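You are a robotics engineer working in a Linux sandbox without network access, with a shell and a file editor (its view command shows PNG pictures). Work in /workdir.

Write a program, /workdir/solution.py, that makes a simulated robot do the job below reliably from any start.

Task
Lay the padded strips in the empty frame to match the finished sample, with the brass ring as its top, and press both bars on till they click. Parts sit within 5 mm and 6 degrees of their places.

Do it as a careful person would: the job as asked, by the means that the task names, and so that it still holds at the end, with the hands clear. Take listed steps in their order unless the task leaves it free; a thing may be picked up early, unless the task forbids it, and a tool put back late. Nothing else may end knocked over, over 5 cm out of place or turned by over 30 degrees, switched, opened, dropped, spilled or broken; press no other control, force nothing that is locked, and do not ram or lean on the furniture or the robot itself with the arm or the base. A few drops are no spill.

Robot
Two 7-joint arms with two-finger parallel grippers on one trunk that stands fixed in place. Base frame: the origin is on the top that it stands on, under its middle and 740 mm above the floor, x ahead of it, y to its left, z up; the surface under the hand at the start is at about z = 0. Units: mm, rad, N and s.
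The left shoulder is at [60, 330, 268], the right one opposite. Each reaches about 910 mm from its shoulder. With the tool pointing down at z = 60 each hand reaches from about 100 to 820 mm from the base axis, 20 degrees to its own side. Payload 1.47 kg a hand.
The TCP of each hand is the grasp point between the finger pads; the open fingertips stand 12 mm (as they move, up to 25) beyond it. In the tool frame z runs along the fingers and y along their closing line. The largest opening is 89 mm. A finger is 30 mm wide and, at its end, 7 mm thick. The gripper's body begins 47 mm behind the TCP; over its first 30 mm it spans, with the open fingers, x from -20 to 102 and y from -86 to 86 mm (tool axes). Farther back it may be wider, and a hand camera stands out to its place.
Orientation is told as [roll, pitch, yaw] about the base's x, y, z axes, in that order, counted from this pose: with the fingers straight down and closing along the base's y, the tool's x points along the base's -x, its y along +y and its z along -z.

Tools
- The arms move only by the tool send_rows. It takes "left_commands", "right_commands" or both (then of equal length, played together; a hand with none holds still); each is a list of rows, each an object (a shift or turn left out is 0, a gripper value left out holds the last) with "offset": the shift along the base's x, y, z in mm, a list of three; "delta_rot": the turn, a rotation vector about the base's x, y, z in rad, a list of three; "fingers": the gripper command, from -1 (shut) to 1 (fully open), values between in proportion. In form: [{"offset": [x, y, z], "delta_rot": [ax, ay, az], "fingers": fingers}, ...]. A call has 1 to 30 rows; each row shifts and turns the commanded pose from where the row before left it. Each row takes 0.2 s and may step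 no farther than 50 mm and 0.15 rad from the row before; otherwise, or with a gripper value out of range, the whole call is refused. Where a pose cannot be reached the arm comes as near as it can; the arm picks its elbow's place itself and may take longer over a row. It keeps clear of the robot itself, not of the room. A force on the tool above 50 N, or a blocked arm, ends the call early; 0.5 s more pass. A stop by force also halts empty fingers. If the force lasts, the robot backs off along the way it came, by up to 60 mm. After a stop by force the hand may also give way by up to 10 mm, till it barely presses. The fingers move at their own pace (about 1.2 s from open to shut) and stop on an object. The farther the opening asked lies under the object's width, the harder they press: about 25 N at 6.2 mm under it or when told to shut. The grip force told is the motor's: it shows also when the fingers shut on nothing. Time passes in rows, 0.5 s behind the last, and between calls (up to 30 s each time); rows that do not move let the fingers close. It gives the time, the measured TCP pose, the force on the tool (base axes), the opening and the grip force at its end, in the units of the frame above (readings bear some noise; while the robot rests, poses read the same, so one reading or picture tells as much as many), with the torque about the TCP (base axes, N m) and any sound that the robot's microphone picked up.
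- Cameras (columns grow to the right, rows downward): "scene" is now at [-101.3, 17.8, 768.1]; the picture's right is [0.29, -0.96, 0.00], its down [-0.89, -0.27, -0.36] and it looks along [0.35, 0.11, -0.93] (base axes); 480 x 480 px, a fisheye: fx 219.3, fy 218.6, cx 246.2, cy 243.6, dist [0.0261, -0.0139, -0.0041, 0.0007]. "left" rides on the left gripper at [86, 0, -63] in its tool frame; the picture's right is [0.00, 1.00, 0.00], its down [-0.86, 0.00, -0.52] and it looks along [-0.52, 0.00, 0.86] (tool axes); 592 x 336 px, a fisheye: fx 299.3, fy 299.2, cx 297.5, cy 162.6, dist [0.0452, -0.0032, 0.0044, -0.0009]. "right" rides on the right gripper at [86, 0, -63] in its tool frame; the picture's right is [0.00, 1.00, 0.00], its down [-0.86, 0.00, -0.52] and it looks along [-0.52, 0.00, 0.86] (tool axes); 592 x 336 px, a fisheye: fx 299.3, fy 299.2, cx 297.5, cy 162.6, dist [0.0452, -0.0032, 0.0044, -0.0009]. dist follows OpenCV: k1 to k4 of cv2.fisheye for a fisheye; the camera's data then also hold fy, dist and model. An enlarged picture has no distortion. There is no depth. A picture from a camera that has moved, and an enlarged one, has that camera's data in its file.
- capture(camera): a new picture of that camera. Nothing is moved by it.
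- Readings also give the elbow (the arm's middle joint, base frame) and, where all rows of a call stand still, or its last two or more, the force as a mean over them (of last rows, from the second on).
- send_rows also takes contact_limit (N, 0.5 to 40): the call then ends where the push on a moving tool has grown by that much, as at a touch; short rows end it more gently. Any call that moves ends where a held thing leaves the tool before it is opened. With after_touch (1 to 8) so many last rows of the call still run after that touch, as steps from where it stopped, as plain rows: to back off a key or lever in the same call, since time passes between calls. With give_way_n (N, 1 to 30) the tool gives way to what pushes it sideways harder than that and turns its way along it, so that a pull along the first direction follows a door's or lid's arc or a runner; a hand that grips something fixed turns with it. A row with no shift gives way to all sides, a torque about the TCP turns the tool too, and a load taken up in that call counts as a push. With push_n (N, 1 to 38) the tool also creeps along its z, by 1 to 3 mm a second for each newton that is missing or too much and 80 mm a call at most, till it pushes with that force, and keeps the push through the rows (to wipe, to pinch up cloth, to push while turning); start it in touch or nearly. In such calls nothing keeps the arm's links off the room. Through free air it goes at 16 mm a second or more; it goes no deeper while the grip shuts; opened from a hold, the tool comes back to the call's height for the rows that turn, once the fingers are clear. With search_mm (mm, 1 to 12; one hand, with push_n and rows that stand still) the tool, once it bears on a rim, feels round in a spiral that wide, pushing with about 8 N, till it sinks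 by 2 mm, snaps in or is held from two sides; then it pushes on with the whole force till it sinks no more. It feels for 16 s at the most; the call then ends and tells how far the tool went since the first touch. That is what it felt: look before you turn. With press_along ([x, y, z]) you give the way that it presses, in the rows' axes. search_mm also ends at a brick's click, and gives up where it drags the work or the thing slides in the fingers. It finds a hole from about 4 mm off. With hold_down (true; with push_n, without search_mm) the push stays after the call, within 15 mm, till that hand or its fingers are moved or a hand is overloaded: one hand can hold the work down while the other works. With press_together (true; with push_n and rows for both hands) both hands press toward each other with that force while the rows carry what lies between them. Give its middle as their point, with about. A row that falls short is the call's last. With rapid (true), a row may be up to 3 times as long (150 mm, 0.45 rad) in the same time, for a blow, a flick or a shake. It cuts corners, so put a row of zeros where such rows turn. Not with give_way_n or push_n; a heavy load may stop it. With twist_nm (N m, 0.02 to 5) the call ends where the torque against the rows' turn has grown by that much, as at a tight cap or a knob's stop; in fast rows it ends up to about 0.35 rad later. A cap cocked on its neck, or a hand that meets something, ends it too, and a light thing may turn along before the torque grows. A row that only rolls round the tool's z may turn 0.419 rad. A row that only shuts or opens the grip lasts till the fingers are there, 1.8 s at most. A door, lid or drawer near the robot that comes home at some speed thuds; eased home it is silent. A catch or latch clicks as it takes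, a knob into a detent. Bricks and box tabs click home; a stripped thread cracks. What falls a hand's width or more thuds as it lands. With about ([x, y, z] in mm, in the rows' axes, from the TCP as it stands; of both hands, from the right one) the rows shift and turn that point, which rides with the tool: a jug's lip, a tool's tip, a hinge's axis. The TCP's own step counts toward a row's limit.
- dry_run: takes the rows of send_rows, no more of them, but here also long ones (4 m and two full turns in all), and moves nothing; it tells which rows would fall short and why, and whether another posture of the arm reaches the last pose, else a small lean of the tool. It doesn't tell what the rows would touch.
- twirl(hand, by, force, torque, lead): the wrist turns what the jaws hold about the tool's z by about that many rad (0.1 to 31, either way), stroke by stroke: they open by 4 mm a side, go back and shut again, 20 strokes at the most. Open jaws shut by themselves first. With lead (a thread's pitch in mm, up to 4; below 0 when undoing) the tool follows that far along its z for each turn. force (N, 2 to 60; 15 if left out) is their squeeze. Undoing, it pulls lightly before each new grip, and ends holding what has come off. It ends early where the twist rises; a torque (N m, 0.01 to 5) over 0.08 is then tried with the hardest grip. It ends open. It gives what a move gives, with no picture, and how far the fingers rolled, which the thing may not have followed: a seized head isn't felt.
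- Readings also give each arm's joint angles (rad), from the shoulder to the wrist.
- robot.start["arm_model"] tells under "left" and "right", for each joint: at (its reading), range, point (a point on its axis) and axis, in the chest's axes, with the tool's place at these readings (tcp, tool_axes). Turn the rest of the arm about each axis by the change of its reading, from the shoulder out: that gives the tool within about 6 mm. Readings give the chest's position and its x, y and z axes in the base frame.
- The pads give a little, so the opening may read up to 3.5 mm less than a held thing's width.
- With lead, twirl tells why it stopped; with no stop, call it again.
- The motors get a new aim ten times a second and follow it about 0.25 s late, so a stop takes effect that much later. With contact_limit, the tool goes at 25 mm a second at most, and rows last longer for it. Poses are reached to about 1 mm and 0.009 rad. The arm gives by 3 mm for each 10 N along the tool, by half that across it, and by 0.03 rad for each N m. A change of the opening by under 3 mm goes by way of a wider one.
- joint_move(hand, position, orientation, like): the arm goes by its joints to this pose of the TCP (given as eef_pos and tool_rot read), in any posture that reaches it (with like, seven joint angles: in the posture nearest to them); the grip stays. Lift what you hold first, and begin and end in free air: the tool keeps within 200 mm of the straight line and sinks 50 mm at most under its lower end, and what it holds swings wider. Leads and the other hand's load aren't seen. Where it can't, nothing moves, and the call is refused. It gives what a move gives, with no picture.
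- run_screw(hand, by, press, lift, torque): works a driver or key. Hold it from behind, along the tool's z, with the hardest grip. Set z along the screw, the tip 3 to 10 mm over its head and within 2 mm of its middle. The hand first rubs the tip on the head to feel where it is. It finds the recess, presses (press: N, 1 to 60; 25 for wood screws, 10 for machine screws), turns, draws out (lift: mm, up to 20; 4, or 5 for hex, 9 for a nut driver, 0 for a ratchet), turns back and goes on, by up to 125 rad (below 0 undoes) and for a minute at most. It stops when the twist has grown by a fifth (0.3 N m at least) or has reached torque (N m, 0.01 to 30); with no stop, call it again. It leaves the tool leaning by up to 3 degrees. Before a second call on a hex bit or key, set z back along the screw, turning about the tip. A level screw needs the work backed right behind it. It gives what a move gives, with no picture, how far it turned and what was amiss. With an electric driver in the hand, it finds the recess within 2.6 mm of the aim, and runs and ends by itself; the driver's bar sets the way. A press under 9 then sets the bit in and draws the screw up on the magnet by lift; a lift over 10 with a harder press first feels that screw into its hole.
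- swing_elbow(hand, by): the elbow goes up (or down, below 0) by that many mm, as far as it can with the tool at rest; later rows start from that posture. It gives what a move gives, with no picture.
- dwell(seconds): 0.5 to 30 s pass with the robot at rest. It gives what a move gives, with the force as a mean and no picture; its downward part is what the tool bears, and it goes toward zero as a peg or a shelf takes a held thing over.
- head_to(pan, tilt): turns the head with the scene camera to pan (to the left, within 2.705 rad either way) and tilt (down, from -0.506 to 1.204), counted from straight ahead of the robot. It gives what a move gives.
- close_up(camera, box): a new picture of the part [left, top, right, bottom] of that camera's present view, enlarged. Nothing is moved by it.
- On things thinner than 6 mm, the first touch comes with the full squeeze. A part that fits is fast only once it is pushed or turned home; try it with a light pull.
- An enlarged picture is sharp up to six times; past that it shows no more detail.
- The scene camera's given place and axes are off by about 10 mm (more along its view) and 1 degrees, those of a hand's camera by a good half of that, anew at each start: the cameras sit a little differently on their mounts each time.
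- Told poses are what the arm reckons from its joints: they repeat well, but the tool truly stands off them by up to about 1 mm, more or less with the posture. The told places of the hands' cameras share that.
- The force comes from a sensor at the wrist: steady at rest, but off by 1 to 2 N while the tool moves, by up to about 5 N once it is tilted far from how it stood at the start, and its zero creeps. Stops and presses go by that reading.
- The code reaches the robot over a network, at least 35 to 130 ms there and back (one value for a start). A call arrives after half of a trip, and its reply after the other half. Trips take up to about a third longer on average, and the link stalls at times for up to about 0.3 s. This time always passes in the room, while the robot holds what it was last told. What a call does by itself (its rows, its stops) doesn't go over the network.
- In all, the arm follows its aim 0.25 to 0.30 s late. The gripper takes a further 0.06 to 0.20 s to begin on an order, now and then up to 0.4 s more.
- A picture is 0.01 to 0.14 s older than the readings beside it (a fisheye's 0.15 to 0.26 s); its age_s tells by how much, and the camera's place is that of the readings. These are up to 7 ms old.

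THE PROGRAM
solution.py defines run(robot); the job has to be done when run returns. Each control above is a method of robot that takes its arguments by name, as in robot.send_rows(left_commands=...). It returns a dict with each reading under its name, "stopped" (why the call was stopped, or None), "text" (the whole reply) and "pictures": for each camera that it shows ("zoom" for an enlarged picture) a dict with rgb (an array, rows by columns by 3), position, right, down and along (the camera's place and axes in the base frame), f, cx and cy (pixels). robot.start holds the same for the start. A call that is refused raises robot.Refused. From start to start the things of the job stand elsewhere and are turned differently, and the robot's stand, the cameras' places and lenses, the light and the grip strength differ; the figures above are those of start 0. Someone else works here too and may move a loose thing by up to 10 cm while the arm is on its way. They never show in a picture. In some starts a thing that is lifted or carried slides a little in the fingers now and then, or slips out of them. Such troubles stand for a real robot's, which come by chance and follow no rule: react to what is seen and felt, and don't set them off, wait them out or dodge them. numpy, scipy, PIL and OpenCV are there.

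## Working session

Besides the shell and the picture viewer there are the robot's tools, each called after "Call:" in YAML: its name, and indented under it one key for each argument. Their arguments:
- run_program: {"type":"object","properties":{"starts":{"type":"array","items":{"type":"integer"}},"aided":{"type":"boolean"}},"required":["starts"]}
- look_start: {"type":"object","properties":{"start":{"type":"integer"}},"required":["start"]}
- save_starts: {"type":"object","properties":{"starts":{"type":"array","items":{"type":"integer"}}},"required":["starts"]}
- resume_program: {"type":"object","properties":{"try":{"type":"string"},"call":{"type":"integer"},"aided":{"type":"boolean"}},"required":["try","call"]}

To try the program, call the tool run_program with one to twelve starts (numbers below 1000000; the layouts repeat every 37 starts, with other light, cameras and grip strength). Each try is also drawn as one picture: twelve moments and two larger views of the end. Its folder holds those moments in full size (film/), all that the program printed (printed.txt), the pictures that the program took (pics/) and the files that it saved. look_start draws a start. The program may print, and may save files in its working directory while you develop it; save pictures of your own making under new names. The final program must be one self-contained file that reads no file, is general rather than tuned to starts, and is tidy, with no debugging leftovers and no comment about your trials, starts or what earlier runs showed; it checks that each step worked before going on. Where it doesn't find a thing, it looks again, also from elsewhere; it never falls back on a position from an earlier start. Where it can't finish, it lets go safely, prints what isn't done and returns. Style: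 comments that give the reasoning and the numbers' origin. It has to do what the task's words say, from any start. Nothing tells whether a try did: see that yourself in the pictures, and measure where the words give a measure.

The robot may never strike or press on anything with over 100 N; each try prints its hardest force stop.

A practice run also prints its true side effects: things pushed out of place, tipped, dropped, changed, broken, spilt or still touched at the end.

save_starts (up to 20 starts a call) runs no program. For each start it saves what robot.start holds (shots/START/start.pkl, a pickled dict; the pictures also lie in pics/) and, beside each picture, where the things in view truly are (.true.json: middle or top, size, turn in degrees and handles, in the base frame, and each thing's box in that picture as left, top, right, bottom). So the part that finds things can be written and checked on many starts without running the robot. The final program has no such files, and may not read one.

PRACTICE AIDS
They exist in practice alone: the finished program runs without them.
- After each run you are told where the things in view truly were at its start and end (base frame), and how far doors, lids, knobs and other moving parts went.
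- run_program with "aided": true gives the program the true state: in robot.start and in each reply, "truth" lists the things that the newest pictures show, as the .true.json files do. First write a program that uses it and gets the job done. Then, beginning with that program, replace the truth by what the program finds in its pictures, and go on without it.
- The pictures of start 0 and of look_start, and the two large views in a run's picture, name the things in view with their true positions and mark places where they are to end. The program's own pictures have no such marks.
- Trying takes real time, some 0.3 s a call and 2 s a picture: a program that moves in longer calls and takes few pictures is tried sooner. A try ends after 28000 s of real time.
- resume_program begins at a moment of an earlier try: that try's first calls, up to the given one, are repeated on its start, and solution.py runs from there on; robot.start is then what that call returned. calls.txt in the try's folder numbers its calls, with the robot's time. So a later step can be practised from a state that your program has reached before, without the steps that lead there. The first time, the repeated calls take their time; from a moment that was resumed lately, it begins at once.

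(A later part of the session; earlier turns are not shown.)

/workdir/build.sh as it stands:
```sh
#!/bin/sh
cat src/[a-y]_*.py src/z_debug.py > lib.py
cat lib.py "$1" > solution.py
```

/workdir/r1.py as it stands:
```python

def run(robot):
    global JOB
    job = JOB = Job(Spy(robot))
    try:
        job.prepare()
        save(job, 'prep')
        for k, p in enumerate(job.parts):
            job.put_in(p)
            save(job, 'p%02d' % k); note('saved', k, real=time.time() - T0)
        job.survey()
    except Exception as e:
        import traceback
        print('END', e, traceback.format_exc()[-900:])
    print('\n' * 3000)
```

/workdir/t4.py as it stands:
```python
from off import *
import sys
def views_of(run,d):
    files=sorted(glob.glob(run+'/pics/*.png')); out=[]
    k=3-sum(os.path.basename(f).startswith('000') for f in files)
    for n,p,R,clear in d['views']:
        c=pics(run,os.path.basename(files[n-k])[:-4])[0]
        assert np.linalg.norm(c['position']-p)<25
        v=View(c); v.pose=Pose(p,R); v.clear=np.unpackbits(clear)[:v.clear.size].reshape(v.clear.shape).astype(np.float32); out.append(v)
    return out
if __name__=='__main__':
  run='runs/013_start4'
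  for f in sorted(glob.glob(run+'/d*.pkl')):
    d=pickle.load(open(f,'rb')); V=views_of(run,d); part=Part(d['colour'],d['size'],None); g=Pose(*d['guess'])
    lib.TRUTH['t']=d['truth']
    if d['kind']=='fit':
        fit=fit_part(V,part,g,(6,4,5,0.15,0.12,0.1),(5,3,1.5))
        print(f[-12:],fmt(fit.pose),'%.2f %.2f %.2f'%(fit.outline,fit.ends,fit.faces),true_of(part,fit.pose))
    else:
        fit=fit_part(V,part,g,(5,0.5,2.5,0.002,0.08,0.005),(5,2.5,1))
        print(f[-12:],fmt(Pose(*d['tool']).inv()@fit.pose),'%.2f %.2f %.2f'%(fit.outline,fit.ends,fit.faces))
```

```bash
cd /workdir && sed -n 430,840p src/e_job.py
```

```text
        views.append(grasp.arm.look())
        while True:
            spread = (6, 4, 5, 0.15, 0.12, 0.1)
            fit = levelled(views, part, fit_part(views, part, part.pose, spread, (5, 3, 1.5)))
            if fit.score < 0.75 or not upright(fit.pose) or part.not_up is not None:
                along = part.pose.R[:, 0] if abs(part.pose.R[2, 0]) < 0.7 else part.pose.R[:, 1]
                flat = Pose.flat(*fit.pose.p, np.arctan2(along[1], along[0]))
                fit = levelled(views, part, self.fit_lying(views, part, flat, spread,
                                                           reaches=(6, 4, 2.5, 1.5)))
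            note("fit", part, fit.pose, o=fit.outline, e=np.array(fit.ends), f=fit.faces, truth=true_of(part, fit.pose))
            dump("fit", views, part, part.pose)
            if fit.score < 0.45:
                raise Trouble(f"the views of {part} don't agree")
            part.pose = fit.pose
            if len(views) > 2 or (upright(fit.pose) and min(fit.ends) > 0.5):
                break
            # A look from the other side shows a hidden end, and which side is the backing.
            views.append(self.side_view(self.best_grasp(part), opposite=views[0]))
        if any(0 <= end < 0.4 for end in fit.ends):
            part.mirages.append(part.pose.p)
            raise Trouble(f"what was taken for {part} has another length")
        return min(fit.ends) > 0

    def take(self, part):
        """Grips the part and lifts it clear."""
        whole = self.measure(part)
        grasp = self.best_grasp(part)
        # With an end hidden it could be the other strip of its colour: it's put out in the open.
        arm, grasp.direct = grasp.arm, grasp.direct and whole
        self.approach(grasp, part)
        if not arm.feel(grasp.tool):
            part.failed.append(grasp)
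            raise Trouble(f"the fingers didn't get down beside {part}")
        arm.settle(grasp.tool, 0.6)
        arm.grip(0)
        note("grip", arm.hand, arm.pose, want=grasp.tool.p, width=arm.opening, direct=grasp.direct)
        # The opening reads about 0.2 mm under the size, so it tells a strip's width from its height.
        gripped, part.not_up = arm.opening, None
        if abs(gripped + 0.2 - grasp.width) > (1.0 if grasp.width < 21 else 2.0):
            if HIGH - 1.2 < gripped < WIDE + 0.8:
                part.not_up = np.abs(part.pose.R[2]).argmax()
            arm.grip(grasp.width + 12)
            raise Trouble(f"the fingers shut to {gripped:.1f} mm on {part}")
        # The pads have put it midway between them.
        held = arm.pose.inv() @ grasp.tool @ grasp.held
        grasp.held = Pose(held.p * (1, 0, 1), grasp.held.R)
        arm.load = load_of(part, grasp.held)
        self.holding = grasp
        lowest = (arm.pose(arm.load[:, :3])[:, 2] - arm.load[:, 3]).min()
        arm.move(arm.aim.shifted(Z * 12), arm.aim.shifted(Z * max(20, CLUTTER + 18 - lowest)), step=15)
        self.still_held(grasp, part)

    def approach(self, grasp, part):
        """To 45 mm short of the grasp, with 6 mm of room at each finger."""
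        arm, above = grasp.arm, lifted(grasp.tool, 45)
        try:
            if np.abs(arm.postures([above])[0][0] - arm.q).max() > 0.5:
                arm.travel(above)
            arm.move(above, opening=grasp.width + 12)
        except Trouble:
            part.failed.append(grasp)
            raise
        if abs(arm.opening - grasp.width - 12) > 2:
            arm.grip(grasp.width + 12)

    def let_go(self, part, pose):
        self.holding.arm.load, self.holding, part.pose = NO_LOAD, None, pose

    def still_held(self, grasp, part):
        if grasp.arm.opening < grasp.width - 5:
            raise Trouble(f"{part} slipped out of the fingers")

    def in_hand(self, grasp, part, view):
        """Measures how the held part sits: between the pads it can only slide and pitch."""
        tool, best = grasp.arm.pose, (0, grasp.held)
        # Its edges can't be told against another part of its colour.
        view = copy.copy(view)
        view.clear = view.clear.copy()
        for other in self.parts:
            if other is not part and other.pose and kind(other) == kind(part):
                pose = self.frame @ other.slot if other.done else other.pose
                view.block_box(pose, -other.half - 3, other.half + 3)
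        for along in sorted(np.arange(-198, 199, 9), key=abs):
            guess = grasp.held @ Pose(X * along)
            if abs(guess.p[0]) < part.half[0] + 10 and best[0] < 0.55:
                # Most often it sits as it was taken, so that is believed more readily.
                for belief, depth, pitch in ((1.0, 0.3, 0.004), (0.8, 2.5, 0.08)):
                    fit = fit_part([view], part, tool @ guess, (5, 0.5, depth, 0.002, pitch, 0.005),
                                   (5, 2.5, 1))
                    # The end under the camera tells the place well; the far one only roughly.
                    near, far = fit.ends[::1 if guess.R[0, 0] > 0 else -1]
                    sure = (fit.score * (near if near >= 0 else far / 2) * belief
                            * (0.8 if along else 1))
                    best = max(best, (sure, tool.inv() @ fit.pose), key=lambda b: b[0])
        note("in hand", grasp.held, best[1], sure=best[0])
        dump("hand", [view], part, tool @ grasp.held, tool=tool)
        return best

    def set_down(self, grasp, part):
        """Puts the part on bare table where it can be taken better, tipping it toward upright."""
        arm, now = grasp.arm, grasp.arm.pose @ grasp.held
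        up = np.abs(part.pose.R[2]).argmax()
        y = grasp.held.R[1].round()
        z = np.eye(3)[up] * np.sign(part.pose.R[2, up])
        level = np.array([np.cross(y, z), y, z])
        # Rolled about x, the face that looks along +y or -y comes up.
        way = 0 if upright(part.pose) else level[1, 2] or 1
        bare = self.chart.like["wood"] > 0.5
        bare = cv2.morphologyEx(bare.astype(np.uint8), cv2.MORPH_CLOSE, self.chart.disc(3)) > 0
        bare &= ~self.chart.within(self.frame, np.array([OUTER, RING + 15]), 10)
        bare &= self.chart.points[..., 0] > 60
        for other in self.parts:
            if other.pose and other is not part and not other.done:
                bare &= ~self.chart.within(Pose.flat(*other.pose.p, other.pose.yaw), other.half, 5)
        for pose, low, high in self.furniture:
            bare &= box_distance(pose.inv()(self.chart.points), low, high) > 0
        room = cv2.distanceTransform(np.pad(bare, 1).astype(np.uint8), cv2.DIST_L2, 5)[1:-1, 1:-1]
        room *= Chart.CELL
        balls = np.vstack([hand_balls(grasp.width + 8), arm.load])
        places = self.chart.points[::12, ::12][room[::12, ::12] > 30] * (1, 1, 0)
        spots = []
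        for yaw in np.arange(0, 2 * np.pi, np.pi / 8):
            rest = part.resting(0, 0, turn(Z, yaw) @ turn(X, way * TIPPED) @ level, 0)
            centres = (rest @ grasp.held.inv())(balls[:, :3])
            low = centres[:, 2] - balls[:, 3] < CLUTTER
            cells = (places[:, None] + centres[low] - self.chart.points[0, 0])[..., 1::-1] / Chart.CELL
            spare = (sample(room, cells) - balls[low, 3]).min(1)
            spots += [(np.linalg.norm(p - now.p) / 200 + np.linalg.norm(p - self.frame.p) / 100
                       - min(s, 40) / 15, rest.shifted(p), yaw)
                      for p, s in zip(places, spare) if s > 14]
        spots = sorted(spots, key=lambda s: s[0])[:900]
        tools = [s[1] @ grasp.held.inv() for s in spots]
        q, gaps = arm.feasible(tools + [t.shifted(Z * 60) for t in tools], grasp.width + 8)
        gaps = gaps.reshape(2, -1).min(0)
        order = sorted(np.flatnonzero(gaps > 12), key=lambda i: spots[i][0] + np.abs(q[i] - arm.q).max())
        if not order:
            raise Trouble(f"there is no room to put {part} down")

        def outcome(i):
            rest, yaw = spots[i][1:]
            return part.resting(*rest.p[:2], turn(Z, yaw) @ turn(X, way * np.pi / 2) @ level, 0)

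        def handy(i):
            try:
                return self.best_grasp(part, outcome(i)).direct
            except Trouble:
                return False

        placers = [a for a in self.arms if self.way_in(a, part, Pose(Z * 28, DOWN))]
        likely = [i for i in order if any(270 < np.hypot(*(spots[i][1].p - a.shoulder)[:2]) < 660
                                          for a in placers)]
        i = next((i for i in likely[:12] if handy(i)), order[0])
        tool = tools[i]
        note("set down", spots[i][1], tool, way=way)
        arm.travel(tool.shifted(Z * 60))
        self.still_held(grasp, part)
        arm.move(tool.shifted(Z * 28))
        arm.feel(tool.shifted(Z * -6), 2.0)
        note("down", arm.pose, want=tool.p, force=arm.force)
        peek(arm, part)
        if arm.pose.p[2] > tool.p[2] + 12:
            self.chart.like["wood"][self.chart.within(Pose(spots[i][1].p), np.array([60, 60]))] = 0
            raise Trouble(f"something lies where {part} was to go")
        # It is let go while it bears on the table: falling even 1 mm would swing a tipped one
        # back over its edge. Then it leans on the lower finger, which is drawn out level.
        arm.grip(grasp.width + 5)
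        self.let_go(part, outcome(i))
        peek(arm, part)
        out = lifted(arm.aim, 12)
        if way:
            out.p[2] = arm.aim.p[2] + 2
        arm.move(out, step=3)
        peek(arm, part)
        arm.move(lifted(out, 15), lifted(out, 15).shifted(Z * 50))

    # ------------------------------------------------------------------------ laying

    def over_frame(self, grasp, part):
        """Carries the part over the frame and measures both; gives the pose that lays it."""
        arm = grasp.arm
        for _ in range(3):
            way = self.way_in(arm, part, grasp.held)
            if way is None:
                grasp.direct = False
                break
            arm.travel(way[0])
            self.still_held(grasp, part)
            view, hover = arm.look(), arm.aim
            held = self.check_hold(grasp, part, view)
            if held:
                grasp.held, arm.load = held, load_of(part, held)
            # Held near its end, the hand's own small turns would swing the other end too far.
            if held is None or abs(held.p[0]) > 0.7 * part.half[0] + 2:
                grasp.direct = False
                raise Trouble(f"{part} doesn't sit in the fingers as it was taken")
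            view.block_box(hover @ held, -part.half - 2, part.half + 2)
            if self.check_frame(arm, view):
                note("frame", self.frame)
                return max(self.slot_tools(part, held), key=lambda t: t.R[:, 1] @ way[1].R[:, 1])
        raise Trouble(f"the frame can't be found or reached with {part}")

    def check_hold(self, grasp, part, view):
        """How the part sits in the hand, or None. A slide is believed once two views show it."""
        arm, hover = grasp.arm, grasp.arm.aim
        asides = [hover.shifted(hover.R @ by) for by in
                  ((110, 0, 0), (0, 150, 0), (0, -150, 0), (70, 0, 0), (0, 0, -80))]
        poses = [p for p, gap in zip(asides, arm.feasible(asides, arm.opening)[1]) if gap > 5]
        # Pale cloth in the hand's shadow hardly shows against the felt, so it isn't tried there.
        poses = [None] * (part.colour not in CHECKS) + poses
        seen, best = [grasp.held], (0, None)
        for k, pose in enumerate(poses):
            if pose:
                arm.move(pose)
                view = arm.look()
            sure, held = self.in_hand(grasp, part, view)
            if sure > 0.3:
                if any(abs(held.p[0] - other.p[0]) < 3 for other in seen):
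                    best = max(best, (sure, held), key=lambda b: b[0])
                seen.append(held)
            if best[0] > 0.6 - 0.1 * k:
                break
        return best[1]

    def lay_strip(self, grasp, part):
        arm = grasp.arm
        home = self.over_frame(grasp, part)
        reach = fingertip(grasp.width) + arm.tip_error
        tips = home([(x, s * (grasp.width / 2 + 3.5), reach) for x in (-15, 15) for s in (1, -1)])
        over_strips = any(box_distance((self.frame @ p.slot).inv()(tips), -p.half, p.half).min() < 2
                          for p in self.parts if p.done)
        # The tips must stay just over the strips that lie there, and the strip over the felt.
        rise = max(1.2, (TOP + 1.0 - tips[:, 2].min()) * over_strips)
        away = self.frame.R @ self.lay @ (-1, 1, 0)
        axis = self.frame.R @ part.slot.R[:, 0]
        along = axis * (axis @ away)
        across = away - along
        against_rail = (self.frame.R @ part.slot.p) @ across > INNER - WIDE
        # After a misfit it starts farther off, to sweep home whatever stuck out into its place;
        # but over a rail with pegs there is no more room than 4.5 mm.
        aside = ASIDE * (1, 2.5, 4.5)[part.misfits % 3]
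        by_along, by_across = (min(aside, 4.5) * way if against_rail and abs(way @ self.frame.R[:, 1]) > 0.5
                               else aside * way for way in (along, across))
        note("lay", home, rise=rise, tight=against_rail, aside=aside)
        start = home.shifted(by_along + by_across)
        arm.move(start.shifted(Z * 60), start.shifted(Z * (HIGH + 8)))
        part.misfits += 1
        if against_rail:
            # The gap is hardly wider than the strip. The rail is lower than the strips, so this
            # one is first slid against them over it; then its leading end is dipped, to meet
            # the end rail while the other end still clears the one opposite.
            step = RAIL - FLOOR
            high = self.lower(arm, part, start.shifted(Z * step), max(rise - step, 2.5))
            level = home.shifted(by_along - OVERRUN * across + Z * (step + high))
            arm.move(level, step=2)
            arm.settle(level)
            note("level", arm.pose, want=level.p, force=arm.force)
            middle = Pose((self.frame @ part.slot).p)
            dip = Pose(R=turn(np.cross(along, Z), 4.0 / part.half[0]))
            end = (middle @ dip @ middle.inv() @ home).shifted(
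                Z * max(rise + 0.7, step + high - 3) - OVERRUN * away)
            lag = (arm.aim.p - arm.pose.p) * (1, 1, 0)
            self.lower(arm, part, end.shifted(by_along + OVERRUN * along + lag), 0)
        else:
            end = home.shifted(Z * self.lower(arm, part, start, rise) - OVERRUN * away)
        arm.move(end, step=2)
        arm.settle(end)
        note("end", arm.pose, want=end.p, force=arm.force, turn=rotvec(end.R @ arm.pose.R.T))
        self.still_held(grasp, part)
        arm.grip(grasp.width + 7)
        self.let_go(part, self.frame @ part.slot)
        # A touch on its top tells whether it lies on the felt; a firm one frees it if it's wedged.
        proud = self.press(arm, part.pose(Z * HIGH / 2), 3.0)
        if proud > 1.5:
            proud = self.press(arm, part.pose(Z * HIGH / 2), 12.0)
        self.rise(arm)
        self.inspect_one(arm, part)
        if abs(proud) > 2:
            raise Trouble(f"{part} doesn't lie flat in its place: its top is off by {proud:.1f} mm")
        part.done = True

    def inspect_one(self, arm, part):
        pose = self.overlooks(arm.pose)[0]
        if arm.feasible([pose], arm.opening)[1][0] > 5:
            arm.move(pose)
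        view = arm.look()
        frame = fit_frame(view, self.frame)
        if frame is None:
            return note("inspect: no frame")
        dump("laid", [view], part, frame @ part.slot, frame=frame)
        for other in self.parts:
            if other.done:
                view.block_box(frame @ other.slot, -other.half, other.half)
        fit = fit_part([view], part, frame @ part.slot, (4, 2, 0.05, 0.002, 0.002, 0.02), (6, 3, 1.5))
        note("inspect", (frame @ part.slot).inv() @ fit.pose, o=fit.outline, e=np.array(fit.ends), f=fit.faces, at=fit.pose.p, truth=true_of(part, fit.pose))

    @staticmethod
    def lower(arm, part, floor, height):
        """Lowers the held part to that height over the pose floor; gives the height it's left at."""
        if arm.feel(floor.shifted(Z * height), 3.0):
            return height
        met = arm.pose.p[2] - floor.p[2]
        note("lower", arm.pose, met=met, force=arm.force)
        # Rails and strips stand 8 mm and more over the felt; a touch much lower than that
        # only means that the part hangs low in the fingers.
        if met > 4.5:
            raise Trouble(f"{part} met something {met:.1f} mm too high")
        return max(height, met + 1)

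    def press(self, arm, point, newtons):
        """Presses on a point with the shut fingertips; gives how much higher it felt it."""
        R = self.overlooks(arm.pose)[0].R
        touch = Pose(point + Z * (fingertip(0) + arm.tip_error), R)
        above = lifted(touch, 14)
        if np.linalg.norm((arm.pose.p - touch.p)[:2]) > 2 or arm.opening > 2:
            arm.move(Pose((*arm.aim.p[:2], max(above.p[2], arm.aim.p[2] + 9)), arm.aim.R), above)
            arm.grip(0)
        arm.feel(lifted(touch, -3 - 0.4 * newtons), newtons, step=2.0)
        note("press", newtons, high=arm.pose.p[2] - touch.p[2], force=arm.force)
        return arm.pose.p[2] - touch.p[2]

    @staticmethod
    def rise(arm):
        arm.move(arm.aim.shifted(Z * 8), arm.aim.shifted(Z * 55), opening=32)

    def fit_bar(self, grasp, part):
        arm, clicks = grasp.arm, grasp.arm.clicks
        home = self.over_frame(grasp, part)
        middle = self.frame @ part.slot
        arm.move(home.shifted(Z * 50), home.shifted(Z * (PEG + 5)))
        # The pegs' chamfers catch it from 1.3 mm off. If it comes down on their tops instead,
        # it is tried that much to each side and turned each way, as along, across and yaw.
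        for by in [(0, 0, 0), *(s * np.diag([1.4, 1.1, 0.014])[i] for i in (1, 0, 2) for s in (1, -1)),
                   *box_points((-1.6, -1.3, 0), (1.6, 1.3, 0))[::2], (0, 0, 0)]:
            above = (slid(middle, by) @ middle.inv() @ home).shifted(Z * (PEG + 2.5))
            arm.move(arm.aim.shifted(Z * (above.p[2] - arm.aim.p[2])), above)
            arm.settle(above)
            arm.feel(arm.aim.shifted(Z * -PEG), 8.0, step=1.5)
            note("on pegs", np.array(by), high=arm.pose.p[2] - home.p[2], force=arm.force)
            if arm.pose.p[2] - home.p[2] < PEG - 3:
                break
        self.still_held(grasp, part)
        # Free of the fingers, it centres itself on the pegs as it is pressed.
        arm.grip(grasp.width + 10)
        self.let_go(part, middle)
        for along, newtons in ((0, 10.0), (PEG_ALONG, 25.0), (-PEG_ALONG, 25.0), (0, 25.0)):
            proud = self.press(arm, middle((along, 0, BAR[2] / 2 - SNAP)), newtons)
            part.done = arm.clicks > clicks and abs(proud) < 2
            # Still on top of the pegs, it isn't forced.
            if part.done or abs(proud) > PEG - 2:
                break
        self.rise(arm)
        if not part.done:
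            raise Trouble(f"{part} hasn't clicked on; its top is off by {proud:.1f} mm")

    def recover(self, part):
        """After trouble: the hands go up out of the clutter, and a lost part is written off."""
        grasp = self.holding
        if grasp and grasp.arm.opening < grasp.width - 5:
            fell_at = grasp.arm.pose @ grasp.held
            self.let_go(part, Pose.flat(*fell_at.p[:2], 13, fell_at.yaw))
        for arm in self.arms:
            if arm.pose.p[2] < 95:
                arm.aim = arm.pose
                arm.move(arm.aim.shifted(Z * (100 - arm.aim.p[2])), step=15, contact_limit=20)

    def put_in(self, part):
        """Brings one part to its place, turning it over or handing it on as needed."""
        for _ in range(ATTEMPTS):
            try:
                if self.holding is None:
                    self.take(part)
                if not self.holding.direct:
                    self.set_down(self.holding, part)
                elif part.is_bar:
                    self.fit_bar(self.holding, part)
                else:
                    self.lay_strip(self.holding, part)
            except Trouble as why:
                note("TROUBLE", why)
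                self.recover(part)
            if part.done:
                return
        raise Trouble(f"{part} couldn't be put in")

    def prepare(self):
        for arm in self.arms:
            arm.joint_move(PARKED)
        self.read_the_sample()
        self.survey()
        if not self.spot_frame(self.chart):
            raise Trouble("the frame can't be found")
        first = self.frame
        for arm in sorted(self.arms, key=lambda a: -np.linalg.norm(a.shoulder - self.frame.p)):
            self.calibrate(arm)
            note("calibrated", arm.hand, self.frame, mount=arm.mount * (1, 1, 1, 100, 100, 100), tip=arm.tip_error)
        # The frame, now known well, shows how far the scene camera's told place is off,
        # provided that it still stands where that camera first saw it.
        self.survey()
        seen = self.chart.find_frame()
        if seen and np.linalg.norm(first.p - seen[0].p) < 6 and np.linalg.norm(self.frame.p - first.p) < 40:
            off = self.frame.p - seen[0].p
            self.scene_mount[:3] = off @ self.chart.views[0].told.R
            self.sample = self.sample.shifted(off)
        else:
            self.spot_frame(self.chart)
        self.resurvey()
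```

```bash
cd /workdir && cat src/z_debug.py && cat r2.py && cat lg.sh && cat ed.py && cat t20.py && cat t19.py && ls runs | tail -12
```

```text
import time, pickle, os
T0 = time.time()
JOB = None
def fmt(v):
    if isinstance(v, Pose):
        R = v.R @ DOWN if v.R[2, 2] < -0.3 else v.R
        return "<%s|%s>" % (" ".join("%.1f" % x for x in v.p), " ".join("%.3f" % x for x in Rotation.from_matrix(R).as_euler("xyz")))
    if isinstance(v, np.ndarray): return "[%s]" % " ".join("%.4g" % round(x, 3 if np.abs(v).max() < 0.2 else 1) for x in v.ravel())
    if isinstance(v, (float, np.floating)): return "%.2f" % v
    return str(v)
def note(*a, **k):
    print("%4.0f" % (JOB.readings["time"] if JOB else 0), "#%d" % CALLS[0], *map(fmt, a), *("%s=%s" % (n, fmt(v)) for n, v in k.items()), flush=True)
CALLS = [0]
class Spy:
    def __init__(s, robot): s._r = robot; s.start = robot.start; s.Refused = robot.Refused
    def __getattr__(s, name):
        f = getattr(s._r, name)
        def g(**k):
            CALLS[0] += 1
            r = f(**k)
            if name in ('capture', 'close_up'):
                TRUTH['n'] = TRUTH.get('n', 2) + 1
                if 'truth' in r: TRUTH['t'] = r['truth']
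            extra = [l for l in r['text'].split('\n') if not (l.startswith(('left_', 'right_', 'chest', 'head', 'time')) or 'joints allow' in l or l.startswith('stops so far'))]
            extra = [e for e in extra if 'changed by as much' not in e]
            if name in ('send_rows', 'joint_move') and extra: note('   ', name, [e[:18] if 'changed by as much' in e else e[:150] for e in extra])
            return r
        return g
def save(job, name):
    r = job.robot; job.robot = None
    for a in job.arms: a.robot = None
    ch = job.chart; v = ch.views; ch.views = []; like = ch.like; ch.like = {'wood': like['wood']}
    pts = ch.points; ch.points = pts.astype(np.float32)
    def plain(o):
        if isinstance(o, Pose): return ('Pose', o.p, o.R)
        if isinstance(o, (list, tuple)): return type(o)(plain(x) for x in o)
        return o
    st = dict(frame=plain(job.frame), sample=plain(job.sample), lay=job.lay, furniture=plain(job.furniture), scene_mount=job.scene_mount,
              parts=[(p.colour, p.size, plain(p.slot), plain(p.pose), p.done) for p in job.parts],
              arms=[(a.mount, a.tip_error, plain(a.aim)) for a in job.arms], call=CALLS[0],
              start={k: v for k, v in r.start.items() if k != 'pictures'}, wood=(like['wood'] * 255).astype(np.uint8), seen=ch.seen)
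    pickle.dump(st, open(name + '.pkl', 'wb'))
    ch.views = v; ch.like = like; ch.points = pts
    job.robot = r
    for a in job.arms: a.robot = r
def load(robot, path):
    st = pickle.load(open(path, 'rb'))
    def rich(o):
        if isinstance(o, tuple) and len(o) == 3 and isinstance(o[0], str): return Pose(o[1], o[2])
        if isinstance(o, (list, tuple)): return type(o)(rich(x) for x in o)
        return o
    now = robot.start; robot.start = {**st['start'], **{k: v for k, v in now.items() if k != 'arm_model'}}
    job = Job(robot); job.frame = rich(st['frame']); job.sample = rich(st['sample']); job.lay = st['lay']; job.furniture[:] = rich(st['furniture']); job.scene_mount = st['scene_mount']
    for c, size, slot, pose, done in st['parts']:
        p = Part(c, BAR if c == 'brown' else size, rich(slot)); p.pose = rich(pose); p.done = done; job.parts.append(p)
        if p.is_bar: p.slot = Pose((0, np.sign(p.slot.p[1]) * PEG_ACROSS, RAIL + BAR[2] / 2))
    for a, (m, t, aim) in zip(job.arms, st['arms']): a.mount, a.tip_error, a.aim = m, t, rich(aim)
    ch = Chart.__new__(Chart); xs, ys = np.arange(-40, 820, 2.5), np.arange(-1020, 1020, 2.5)
    ch.points = np.stack([*np.meshgrid(xs, ys, indexing='ij'), np.full((len(xs), len(ys)), 16.)], -1); ch.like = {'wood': st['wood'] / np.float32(255)}; ch.seen = st['seen']; ch.views = []
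    job.chart = ch; CALLS[0] = st['call']
    return job
TRUTH = {}
def true_of(part, pose):
    T = [t for t in TRUTH.get('t', []) if abs(t['size'][0] - part.size[0]) < 3 or part.is_bar]
    if not T: return None
    t = min(T, key=lambda t: np.linalg.norm(t['centre'] - pose.p))
    return "%s,%s,%s" % (t['centre'], t['yaw'], t['tilt'])
ND = [0]
def dump(kind, views, part, guess, **k):
    ND[0] += 1
    pickle.dump(dict(kind=kind, views=[(v.call, v.pose.p, v.pose.R, np.packbits(v.clear > 0)) for v in views], colour=part and part.colour, size=part and part.size, guess=(guess.p, guess.R),
                     truth=TRUTH.get('t'), **{n: (v.p, v.R) if isinstance(v, Pose) else v for n, v in k.items()}), open('d%03d_%s.pkl' % (CALLS[0], kind), 'wb'))
_vi = View.__init__
def _init(s, picture, *a):
    _vi(s, picture, *a); s.call = TRUTH.get('n')
View.__init__ = _init

def peek(arm, part):
    if 'truth' in arm.robot.start:
        arm.robot.capture(camera=arm.hand)
        note('peek', arm.pose, arm.opening, arm.force, true_of(part, arm.pose))

def run(robot):
    global JOB
    job = JOB = load(Spy(robot), '/workdir/runs/019_start1/p12.pkl')
    try:
        for k, p in enumerate(job.parts):
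            if p.done: continue
            job.put_in(p)
            save(job, 'p%02d' % k); note('saved', k, real=time.time() - T0)
        job.survey()
    except Exception as e:
        import traceback
        print('END', e, traceback.format_exc()[-900:])
    print('\n' * 3000)
#!/bin/sh
# lg.sh run [pattern]
grep -v "^$" runs/$1/printed.txt | grep -v "locate\|peek\| fit \| grip \|in hand\| frame <\| lay <\| end <\|saved\|level <\|inspect <\|press 3.00 high=-\?[01]\.\|stopped in row\|calibrated\| down <" | cut -c1-${2:-200}

def sub(path,pairs):
    path='/workdir/src/'+path
    s=open(path).read()
    for a,b in pairs:
        assert s.count(a)==1,(path,a,s.count(a))
        s=s.replace(a,b)
    open(path,'w').write(s)
def between(path,a,b,new):
    path='/workdir/src/'+path
    s=open(path).read(); i=s.index(a); j=s.index(b,i+1) if b else len(s)
    open(path,'w').write(s[:i]+new+s[j:])
from fake import *
import sys
def chart_of(run,k=7):
    j=job_of(run+'/prep.pkl'); parked(j)
    fs=[os.path.basename(f)[:-4] for f in sorted(glob.glob(run+'/pics/*zoom.png'))][k:k+3]
    V=[View(pics(run,f)[0],j.scene_mount) for f in fs]
    body = np.vstack([POLE] + [arm.body() for arm in j.arms])
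    for v in V: v.block_balls(body[:, :3], body[:, 3] + 8); j.block_sample(v)
    j.chart=Chart(V,(-40,-1020),(820,1020)); return j,V
def flat(ch):
    im=np.zeros(ch.points.shape,np.float32)
    for i,v in enumerate(ch.views): m=(ch.source==i)&ch.seen; im[m]=sample(v.rgb,v.project(ch.points))[m]
    return im.astype(np.uint8)
if __name__=='__main__':
    j,V=chart_of(sys.argv[1]); ch=j.chart
    g=lambda a:np.dstack([a*255]*3).astype(np.uint8)
    im=flat(ch)
    for pose,lo,hi in j.furniture: m=np.abs(box_distance(pose.inv()(ch.points),lo,hi))<2; im[m]=(255,0,0)
    sheet([x[::-1,::-1] for x in (im,g(ch.like['wood']),g(ch.like['white']))],1)
    for xy in ((622,66),(542,-456),(341,162),(437,152)):
        p=np.array([(*xy,16.)])+(0,0,0)
        for v in V:
            if v.shows(v.project(p))[0]: print(xy,sample(v.colour,v.project(p+box_points((-8,-8,0),(8,8,0),3)[::3])).round(2)[[2,4,6]].tolist())
    for b in j.blobs(ch,'white'): print(fmt(b.pose),b.length,b.cut)
from fake import *
import sys
run=sys.argv[1]
j=job_of(run+'/prep.pkl')
for b in j.furniture: print(fmt(b[0]),np.round(b[1]),np.round(b[2]))
for p in j.parts: print(p,p.pose and fmt(p.pose.p))
fs=[f for f in sorted(glob.glob(run+'/pics/*zoom.png'))]
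print([os.path.basename(f)[:3] for f in fs])
ims=[cv2.imread(f)[...,::-1] for f in fs[7:10]]
sheet(ims,3)
017_start1
018_start0
018_start1
019_start1
019_start4
020_start1
021_start1
022_start1
023_start0
023_start2
023_start29
023_start4
```

```bash
cd /workdir && ./lg.sh 023_start0 170 | head -70; cat fake.py | head -60; cat dev.py | head -40
```

```text
 474 #365 TROUBLE joint_move was refused: it found no way there; nothing moved
 484 #374     send_rows ["right hand out of reach, approached as far as the arm can: row 12 (row 12: the arm would meet the robot's body; short by 4.0 mm and 0.0 rad)"]
 487 #374 TROUBLE the fingers didn't get down beside the green piece of 52 mm
 512 #388 TROUBLE the right arm finds no free way
joint_move was refused: it found no way there; nothing moved
 662 #499 lower <347.1 272.9 67.6|0.000 -0.016 3.135> met=24.37 force=[-0.3 -0.2 0.1]
 662 #499 TROUBLE the orange piece of 92 mm met something 24.4 mm too high
 674 #508 lower <352.3 277.9 66.0|0.002 -0.026 -3.140> met=23.24 force=[-0.3 -0.2 -0.3]
 674 #508 TROUBLE the orange piece of 92 mm met something 23.2 mm too high
 685 #517 lower <359.3 285.1 65.0|0.000 -0.025 -3.129> met=23.10 force=[-0.1 0.2 0.1]
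 685 #517 TROUBLE the orange piece of 92 mm met something 23.1 mm too high
 696 #526 lower <346.4 272.6 63.4|-0.002 -0.033 -3.126> met=21.65 force=[-0.6 -0.2 0.2]
 696 #526 TROUBLE the orange piece of 92 mm met something 21.6 mm too high
 708 #535 lower <351.5 277.6 63.3|0.000 -0.030 -3.124> met=21.94 force=[-0.2 0.1 0.6]
 708 #535 TROUBLE the orange piece of 92 mm met something 21.9 mm too high
 721 #544 lower <358.2 284.7 62.9|0.000 -0.031 -3.122> met=21.81 force=[-0.4 0 0]
 721 #544 TROUBLE the orange piece of 92 mm met something 21.8 mm too high
 733 #553 lower <345.9 273.2 62.0|0.000 -0.034 -3.122> met=21.06 force=[-0.3 0.2 0.2]
 733 #553 TROUBLE the orange piece of 92 mm met something 21.1 mm too high
 745 #562 lower <351.2 277.8 61.4|0.000 -0.044 -3.119> met=20.59 force=[-0.2 0.3 0.5]
 745 #562 TROUBLE the orange piece of 92 mm met something 20.6 mm too high
 757 #571 lower <358.4 284.7 60.9|0.004 -0.044 -3.112> met=20.26 force=[-0.2 0 0.3]
 757 #571 TROUBLE the orange piece of 92 mm met something 20.3 mm too high
END the orange piece of 92 mm couldn't be put in Traceback (most recent call last):
  File "solution.py", line 1990, in run
    job.put_in(p)
    ~~~~~~~~~~^^^
  File "solution.py", line 1876, in put_in
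    raise Trouble(f"{part} couldn't be put in")
<run_path>.Trouble: the orange piece of 92 mm couldn't be put in
from off import *
class Fake:
    class Refused(Exception): pass
    def __init__(s): s.start={}
def job_of(path):
    j=load(Fake(),path); lib.JOB=j; return j
def parked(j):
    for a in j.arms:
        j.readings[a.hand+'_joint angles']=PARKED.copy(); t=a.tool_at(PARKED)
        j.readings[a.hand+'_eef_pos']=t.p; j.readings[a.hand+'_tool_rot']=Rotation.from_matrix(t.R@DOWN).as_euler('xyz'); j.readings[a.hand+'_gripper_width']=34; a.aim=t
import json,glob,os,cv2,numpy as np,pickle
def pics(d,pat='*'):
    out=[]
    for f in sorted(glob.glob(f'{d}/pics/{pat}.png')):
        c=json.load(open(f[:-4]+'.json')); c={k:(np.array(v) if isinstance(v,list) else v) for k,v in c.items()}
        c['rgb']=cv2.imread(f)[...,::-1].copy(); c['file']=os.path.basename(f); out.append(c)
    return out
def truth(s):
    T={}
    for c in ['scene','left','right']:
        for x in json.load(open(f'shots/{s%37}/pics/000_{c}.true.json'))['things']: T[(x['name'],tuple(x['centre']))]=x
    return list(T.values())
COL={32:'yellow',52:None,72:None}
def colour_of(t):
    L=int(t['size'][0]); n=t['name']
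    if 'square' in n: return 'red'
    if 'frame' in n: return None
    short={32:'yellow',52:'green',72:'cream',92:'orange',112:'pink',132:'blue',152:'white',172:'teal'}
    long={52:'yellow',72:'green',92:'cream',112:'orange',132:'pink',152:'blue',172:'white',192:'teal'}
    return short[L] if 'short' in n else long[L]
def sheet(ims,n,name='v/a.png',scale=1):
    h=max(i.shape[0] for i in ims);w=max(i.shape[1] for i in ims)
    ims=[np.pad(i,((0,h-i.shape[0]),(0,w-i.shape[1]),(0,0))) for i in ims]
    while len(ims)%n: ims.append(ims[0]*0)
    s=np.vstack([np.hstack(ims[i:i+n]) for i in range(0,len(ims),n)])
    if scale!=1: s=cv2.resize(s,None,fx=scale,fy=scale,interpolation=cv2.INTER_AREA)
    cv2.imwrite(name,s[...,::-1])
```

```bash
cd /workdir && ./lg.sh 023_start29 170 | head -50; echo; ./lg.sh 023_start2 170 | head -40; ls shots | head -50 | tr '\n' ' '
```

```text
 816 #623 press 3.00 high=3.90 force=[0.1 -0.6 0]
 818 #624 press 12.00 high=3.90 force=[0.6 -1 0.2]
 821 #628 TROUBLE the teal piece of 192 mm doesn't lie flat in its place: its top is off by 3.9 mm
 891 #683 on pegs [0 0 0] high=2.99 force=[0.7 -0.4 -0.2]
 895 #687     send_rows ['heard: snap']
 898 #687 press 10.00 high=0.90 force=[0 -0.5 0.4]
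 923 #702 TROUBLE the right arm finds no free way
 923 #702 TROUBLE the right arm finds no free way
 923 #702 TROUBLE the right arm finds no free way
 923 #702 TROUBLE the right arm finds no free way
 923 #702 TROUBLE the right arm finds no free way
 923 #702 TROUBLE the right arm finds no free way
 923 #702 TROUBLE the right arm finds no free way
 923 #702 TROUBLE the right arm finds no free way
 923 #702 TROUBLE the right arm finds no free way
END a bar couldn't be put in Traceback (most recent call last):
  File "solution.py", line 1990, in run
    job.put_in(p)
    ~~~~~~~~~~^^^
  File "solution.py", line 1876, in put_in
    raise Trouble(f"{part} couldn't be put in")
<run_path>.Trouble: a bar couldn't be put in

 108 #82 lower <270.3 -195.2 47.9|-0.002 -0.003 1.578> met=3.50 force=[-0.1 -0.2 0.3]
 119 #90 press 3.00 high=2.30 force=[-0.3 -0.2 -0.1]
 124 #93 press 12.00 high=0.10 force=[-0.7 -0.3 1.2]
 241 #185 TROUBLE the views of the cream piece of 92 mm don't agree
 300 #234 TROUBLE the left arm finds no free way
 330 #253 TROUBLE the views of the cream piece of 72 mm don't agree
the left arm finds no free way
the left arm finds no free way
 357 #271 TROUBLE the views of the cream piece of 72 mm don't agree
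 358 #273     joint_move ['stopped (left hand): the force on the tool passed its limit at 50 N (the readings are from after the stop); the commanded pose is now the measu
the left arm was stopped: stopped (left hand): the force on the tool passed its limit at 50 N (the readings are from after the stop); the commanded pose is now the measur
the left arm finds no free way
 446 #326 TROUBLE the cream piece of 72 mm is nowhere to be seen
 469 #332 TROUBLE the cream piece of 72 mm is nowhere to be seen
 492 #338 TROUBLE the cream piece of 72 mm is nowhere to be seen
 514 #344 TROUBLE the cream piece of 72 mm is nowhere to be seen
 538 #350 TROUBLE the cream piece of 72 mm is nowhere to be seen
 562 #357 TROUBLE the cream piece of 72 mm is nowhere to be seen
END the cream piece of 72 mm couldn't be put in Traceback (most recent call last):
  File "solution.py", line 1990, in run
    job.put_in(p)
    ~~~~~~~~~~^^^
  File "solution.py", line 1876, in put_in
    raise Trouble(f"{part} couldn't be put in")
<run_path>.Trouble: the cream piece of 72 mm couldn't be put in
0 1 10 11 12 13 14 15 16 17 18 19 2 20 21 22 23 24 25 26 27 28 29 3 30 31 32 33 34 35 36 4 5 6 7 8 9 
```

```bash
cd /workdir && cat t18.py; cat t16.py; cat t17.py; cat off.py; grep "in hand" runs/023_start0/printed.txt | cut -c1-170 | tail -22; ls runs/023_start0/d49*
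```

```text
from t16 import *
ims=[]
for f in sys.argv[1:]:
    run=os.path.dirname(f); d=pickle.load(open(f,'rb')); d['call']=int(os.path.basename(f)[1:4])+48; V=views_res(run,d)
    part=Part(d['colour'],d['size'],None); g=Pose(*d['guess']); tool=Pose(*d['tool']); held=tool.inv()@g
    T=[t for t in d['truth'] if abs(t['size'][0]-part.size[0])<3]
    t=min(T,key=lambda t:np.linalg.norm(t['centre']-g.p)); print(t['centre'],t['yaw'],t['tilt'],tool.inv()(t['centre']).round(1))
    best=None
    for pitch in np.arange(-0.9,0.91,0.3):
        piv=Pose(Z*22); guess=piv@Pose(R=turn(Y,pitch))@piv.inv()@held
        fit=fit_part(V,part,tool@guess,(5,0.5,2.5,0.002,0.15,0.005),(5,2.5,1))
        print('  %.1f'%pitch,fmt(tool.inv()@fit.pose),'%.2f %.2f'%(fit.outline,fit.faces),np.round(fit.ends,2))
from t4 import *
import json
def views_res(run,d):
    out=[]
    files=sorted(glob.glob(run+'/pics/*.json'))
    for n,p,R,clear in d['views']:
        best=min(files,key=lambda f:np.linalg.norm(np.array(json.load(open(f))['position'])-p)+0.01*abs(int(os.path.basename(f)[:3])-d.get('call',0)))
        c=pics(run,os.path.basename(best)[:-5])[0]
        v=View(c); v.pose=Pose(p,R); v.clear=np.unpackbits(clear)[:v.clear.size].reshape(v.clear.shape).astype(np.float32); v.file=best; out.append(v)
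    return out
if __name__=='__main__':
    ims=[]
    for f in sys.argv[1:]:
        run=os.path.dirname(f); d=pickle.load(open(f,'rb')); d['call']=int(os.path.basename(f)[1:4])+50; V=views_res(run,d)
        for v in V:
            print(v.file)
            im=v.rgb.copy(); im[v.clear==0]=im[v.clear==0]*0.7+(70,0,0); ims.append(im.clip(0,255).astype(np.uint8))
    sheet(ims,2)
from t16 import *
ims=[]
for f in sys.argv[1:]:
    run=os.path.dirname(f); d=pickle.load(open(f,'rb')); d['call']=int(os.path.basename(f)[1:4])+30; V=views_res(run,d)
    part=Part(d['colour'],d['size'],None); g=Pose(*d['guess']); print(fmt(g),[v.file for v in V])
    fit=fit_part(V,part,g,(6,4,5,0.15,0.12,0.1),(5,3,1.5))
    print(fmt(fit.pose),fit.outline,fit.faces,fit.ends)
    flat=fit_part(V,part,part.resting(*fit.pose.p[:2],turn(Z,fit.pose.yaw),8 if fit.pose.p[2]>13 else 0),(3,3,.2,.002,.002,.05),(2.5,1.5))
    print(fmt(flat.pose),flat.outline,flat.faces,flat.ends)
    for F in (fit,flat):
        for v in V: ims+= [draw(v,part,F.pose),draw(v,part,F.pose,True)]
sheet(ims,8)
from lib import *
from dev import *
import lib
CAM=Pose((86,0,-63),np.array([[0,1,0],[-0.857,0,-0.515],[-0.515,0,0.857]]).T)
def hv(run,n,w,st=None):
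    st=st or pickle.load(open(f'{run}/prep.pkl','rb'))
    p=pics(run,'%03d_*'%n)[0]; h=0 if 'left' in p['file'] else 1
    v=View(p,st['arms'][h][0]); tool=v.told@CAM.inv(); y,tip=w/2,fingertip(w)
    for s, (x, thick, back) in itertools.product((1, -1), ((16, 9, -1), (16, 19, 16),(18, 30, 36), (20, 45, 52))):
        v.block_box(tool, (-x, s * (y - 0.5), -45), (x, s * (y + thick), tip - back))
    v.tool=tool
    return v
def draw(v,part,pose,like=False,size=400):
    P,A,I,O=silhouette(part,pose.inv()(v.pose.p)); L=own_colours(v,part,pose)
    m=Edges(v,L,pose,P,A,I,max(2,1.5*v.pixels_per_mm(pose.p)))
    im=v.rgb.astype(np.uint8) if not like else np.dstack([L*255]*3).astype(np.uint8)
    uv=v.project(pose(O)); lo=np.maximum(uv.min(0)-20,0).astype(int); hi=np.minimum(uv.max(0)+20,im.shape[1::-1]).astype(int)
    if (hi-lo).min()<5: return np.zeros((10,10,3),np.uint8)
    k=size/(hi-lo).max(); im=cv2.resize(im[lo[1]:hi[1],lo[0]:hi[0]],None,fx=k,fy=k,interpolation=cv2.INTER_CUBIC)
    f=lambda u:tuple(((u-lo+0.5)*k).astype(int).tolist())
    for u in v.project(pose(P)): cv2.circle(im,f(u),1,(255,0,0),-1)
    for u in m.found: cv2.circle(im,f(u),1,(0,255,0),-1)
    return im
 404 #316 in hand <0.2 0.0 29.2|0.000 0.000 3.142> <-1.0 0.7 29.1|-0.000 0.001 3.141> sure=0.99
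 449 #347 in hand <-0.1 -0.0 28.9|0.000 0.000 3.142> <-1.6 0.5 29.1|-0.000 0.002 3.137> sure=0.93
 571 #430 in hand <7.2 -0.0 28.6|0.000 0.000 3.142> <6.4 0.0 28.9|-0.000 0.003 -3.140> sure=0.90
 612 #461 in hand <-0.4 0.0 29.1|0.000 0.000 -0.000> <-1.1 0.5 28.7|0.000 -0.011 0.002> sure=0.90
 654 #494 in hand <-9.8 -0.0 28.4|0.000 0.000 -0.000> <-7.7 -0.5 27.5|0.002 0.209 0.016> sure=0.36
 657 #497 in hand <-9.8 -0.0 28.4|0.000 0.000 -0.000> <-12.1 -0.4 28.4|0.000 0.015 0.004> sure=0.52
 666 #503 in hand <-12.1 -0.4 28.4|0.000 0.015 0.004> <-8.7 -0.3 19.3|0.001 -0.010 0.014> sure=0.34
 670 #506 in hand <-12.1 -0.4 28.4|0.000 0.015 0.004> <-11.9 -0.8 28.1|0.000 0.025 0.010> sure=0.55
 678 #512 in hand <-11.9 -0.8 28.1|0.000 0.025 0.010> <-8.1 -0.3 24.1|0.001 0.107 0.010> sure=0.32
 682 #515 in hand <-11.9 -0.8 28.1|0.000 0.025 0.010> <-11.7 -0.9 27.2|0.001 0.025 0.021> sure=0.59
 689 #521 in hand <-11.7 -0.9 27.2|0.001 0.025 0.021> <-8.6 -0.6 23.4|0.001 0.077 0.019> sure=0.34
 693 #524 in hand <-11.7 -0.9 27.2|0.001 0.025 0.021> <-11.0 -1.2 27.1|0.001 0.032 0.024> sure=0.58
 701 #530 in hand <-11.0 -1.2 27.1|0.001 0.032 0.024> <-10.1 -1.2 26.0|0.002 0.039 0.023> sure=0.33
 705 #533 in hand <-11.0 -1.2 27.1|0.001 0.032 0.024> <-11.0 -1.1 26.7|0.001 0.032 0.025> sure=0.61
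 713 #539 in hand <-11.0 -1.1 26.7|0.001 0.032 0.025> <-7.9 -0.9 28.2|0.001 0.212 0.024> sure=0.38
 717 #542 in hand <-11.0 -1.1 26.7|0.001 0.032 0.025> <-10.4 -1.4 26.4|0.001 0.033 0.028> sure=0.64
 725 #548 in hand <-10.4 -1.4 26.4|0.001 0.033 0.028> <-9.8 -1.5 25.5|0.002 0.039 0.027> sure=0.35
 730 #551 in hand <-10.4 -1.4 26.4|0.001 0.033 0.028> <-10.4 -1.4 26.4|0.001 0.038 0.029> sure=0.67
 737 #557 in hand <-10.4 -1.4 26.4|0.001 0.038 0.029> <-7.8 -1.2 28.5|0.004 0.220 0.038> sure=0.44
 742 #560 in hand <-10.4 -1.4 26.4|0.001 0.038 0.029> <-10.2 -1.3 26.3|0.002 0.042 0.031> sure=0.70
 750 #566 in hand <-10.2 -1.3 26.3|0.002 0.042 0.031> <-9.8 -1.0 25.2|0.002 0.049 0.029> sure=0.35
 754 #569 in hand <-10.2 -1.3 26.3|0.002 0.042 0.031> <-10.5 -1.4 26.1|0.002 0.044 0.039> sure=0.69
runs/023_start0/d494_hand.pkl
runs/023_start0/d497_hand.pkl
```

```bash
cd /workdir && for r in 023_start0 023_start2 023_start29 023_start4 019_start1 021_start1; do echo $r; grep "in hand" runs/$r/printed.txt | sed 's/.*sure=//' | tr '\n' ' '; echo; done; cat t21.py
```

```text
023_start0
0.70 0.95 0.94 0.91 0.97 0.73 0.91 0.99 0.93 0.90 0.90 0.36 0.52 0.34 0.55 0.32 0.59 0.34 0.58 0.33 0.61 0.38 0.64 0.35 0.67 0.44 0.70 0.35 0.69 
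023_start2
0.89 0.76 0.92 0.97 0.64 
023_start29
0.86 0.77 0.89 0.91 0.97 0.78 0.92 0.96 0.93 0.91 0.49 0.95 0.97 0.95 0.92 0.87 0.95 0.90 0.79 0.88 
023_start4
0.96 0.81 0.97 0.70 0.82 0.75 0.91 0.85 0.93 0.89 0.57 0.92 0.97 0.85 0.88 0.95 0.94 0.63 0.88 0.84 0.89 
019_start1
0.79 0.89 0.90 0.56 0.96 0.88 0.95 0.89 0.76 0.87 0.87 0.47 0.95 0.98 0.96 
021_start1
0.83 0.93 0.78 0.66 0.90 0.91 0.90 
from fake import *
j=job_of('runs/023_start29/p17.pkl'); parked(j); a=j.arms[1]; p=j.parts[18]
for b in j.furniture: print(fmt(b[0]),np.round(b[1]),np.round(b[2]))
p.pose=Pose((555.0,-351.5,15.6),Rotation.from_euler('xyz',(0.124,0.05,0.056)).as_matrix())
g=j.best_grasp(p); print(fmt(g.tool),fmt(g.held),g.direct)
a.load=load_of(p,g.held); t=g.tool.shifted(Z*55); q=a.postures([t])[0][0]
j.readings['right_joint angles']=q; j.readings['right_gripper_width']=26
w=j.way_in(a,p,g.held); print(fmt(w[0]),fmt(w[1])); goal=a.postures([w[0]])[0][0]; print(q.round(2),goal.round(2))
Q=np.linspace(q,goal,12); print(a.clearance(Q,26).round())
try: print(a.route(goal))
except Trouble as e: print(e)
```

```bash
cd /workdir && ./build.sh r1.py && cat t4.py | head -5 && time python3 t18.py runs/023_start0/d494_hand.pkl runs/023_start0/d497_hand.pkl runs/023_start0/d461_hand.pkl
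```

```text
from off import *
import sys
def views_of(run,d):
    files=sorted(glob.glob(run+'/pics/*.png')); out=[]
    k=3-sum(os.path.basename(f).startswith('000') for f in files)
[366.0, 226.0, 77.0] 179.0 25 [-6.3 -0.9 35. ]
  -0.9 <-6.9 -0.1 10.9|0.000 -0.340 0.001> 0.93 0.77 [-1.  1.]
  -0.6 <-6.5 -0.3 10.2|-0.002 -0.403 0.005> 0.86 0.75 [-1.  1.]
  -0.3 <-7.6 -0.2 12.5|0.000 -0.316 0.001> 0.88 0.77 [-1.  1.]
  -0.0 <-8.4 0.0 19.3|0.000 -0.025 0.000> 0.59 0.67 [0. 1.]
  0.3 <-6.4 -0.1 32.5|0.002 0.342 0.005> 0.83 0.89 [1. 1.]
  0.6 <-5.3 0.4 35.7|-0.003 0.504 -0.007> 0.65 1.00 [1. 1.]
  0.9 <0.8 0.0 31.4|0.001 0.884 -0.000> 0.81 1.00 [-1.  1.]
[476.0, 225.0, 76.0] 179.0 26 [-5.6 -0.9 36. ]
  -0.9 <-7.3 0.1 10.5|0.001 -0.404 -0.002> 0.86 0.77 [-1.  1.]
  -0.6 <-8.3 0.2 16.3|0.001 -0.266 -0.003> 0.82 0.64 [0.91 1.  ]
  -0.3 <-9.8 -0.8 19.1|-0.003 -0.132 0.017> 0.77 0.76 [0.92 1.  ]
  -0.0 <-9.7 0.1 24.8|0.000 0.074 -0.001> 0.71 0.72 [0.91 1.  ]
  0.3 <-8.6 -0.6 30.5|0.005 0.256 0.016> 0.79 0.86 [0.92 1.  ]
  0.6 <-5.8 -0.2 36.4|0.006 0.577 0.012> 0.60 1.00 [1.   0.68]
  0.9 <-0.3 0.9 33.1|0.006 0.890 0.006> 0.85 1.00 [-1.  1.]
[339.0, 178.0, 15.0] -1.0 0 [13.2  1.  97.1]
  -0.9 <-4.4 0.0 24.1|-0.005 -0.657 0.008> 0.71 0.00 [-1.    0.85]
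  -0.6 <-3.3 0.1 26.4|-0.001 -0.173 0.004> 0.78 0.00 [1. 1.]
  -0.3 <-3.1 0.1 25.9|-0.002 -0.158 0.008> 0.83 0.00 [1. 1.]
  -0.0 <-2.7 0.2 29.4|0.000 0.067 -0.000> 0.72 0.00 [1. 1.]
  0.3 <-1.1 -0.1 32.4|-0.000 0.239 -0.001> 0.76 0.28 [1.   0.96]
  0.6 <-6.6 0.4 39.4|0.001 0.613 0.001> 0.53 0.67 [0. 1.]
  0.9 <5.3 0.0 26.7|0.000 0.900 0.000> 0.00 0.00 [0 0]
real	0m1.775s
user	0m1.719s
sys	0m0.095s
```

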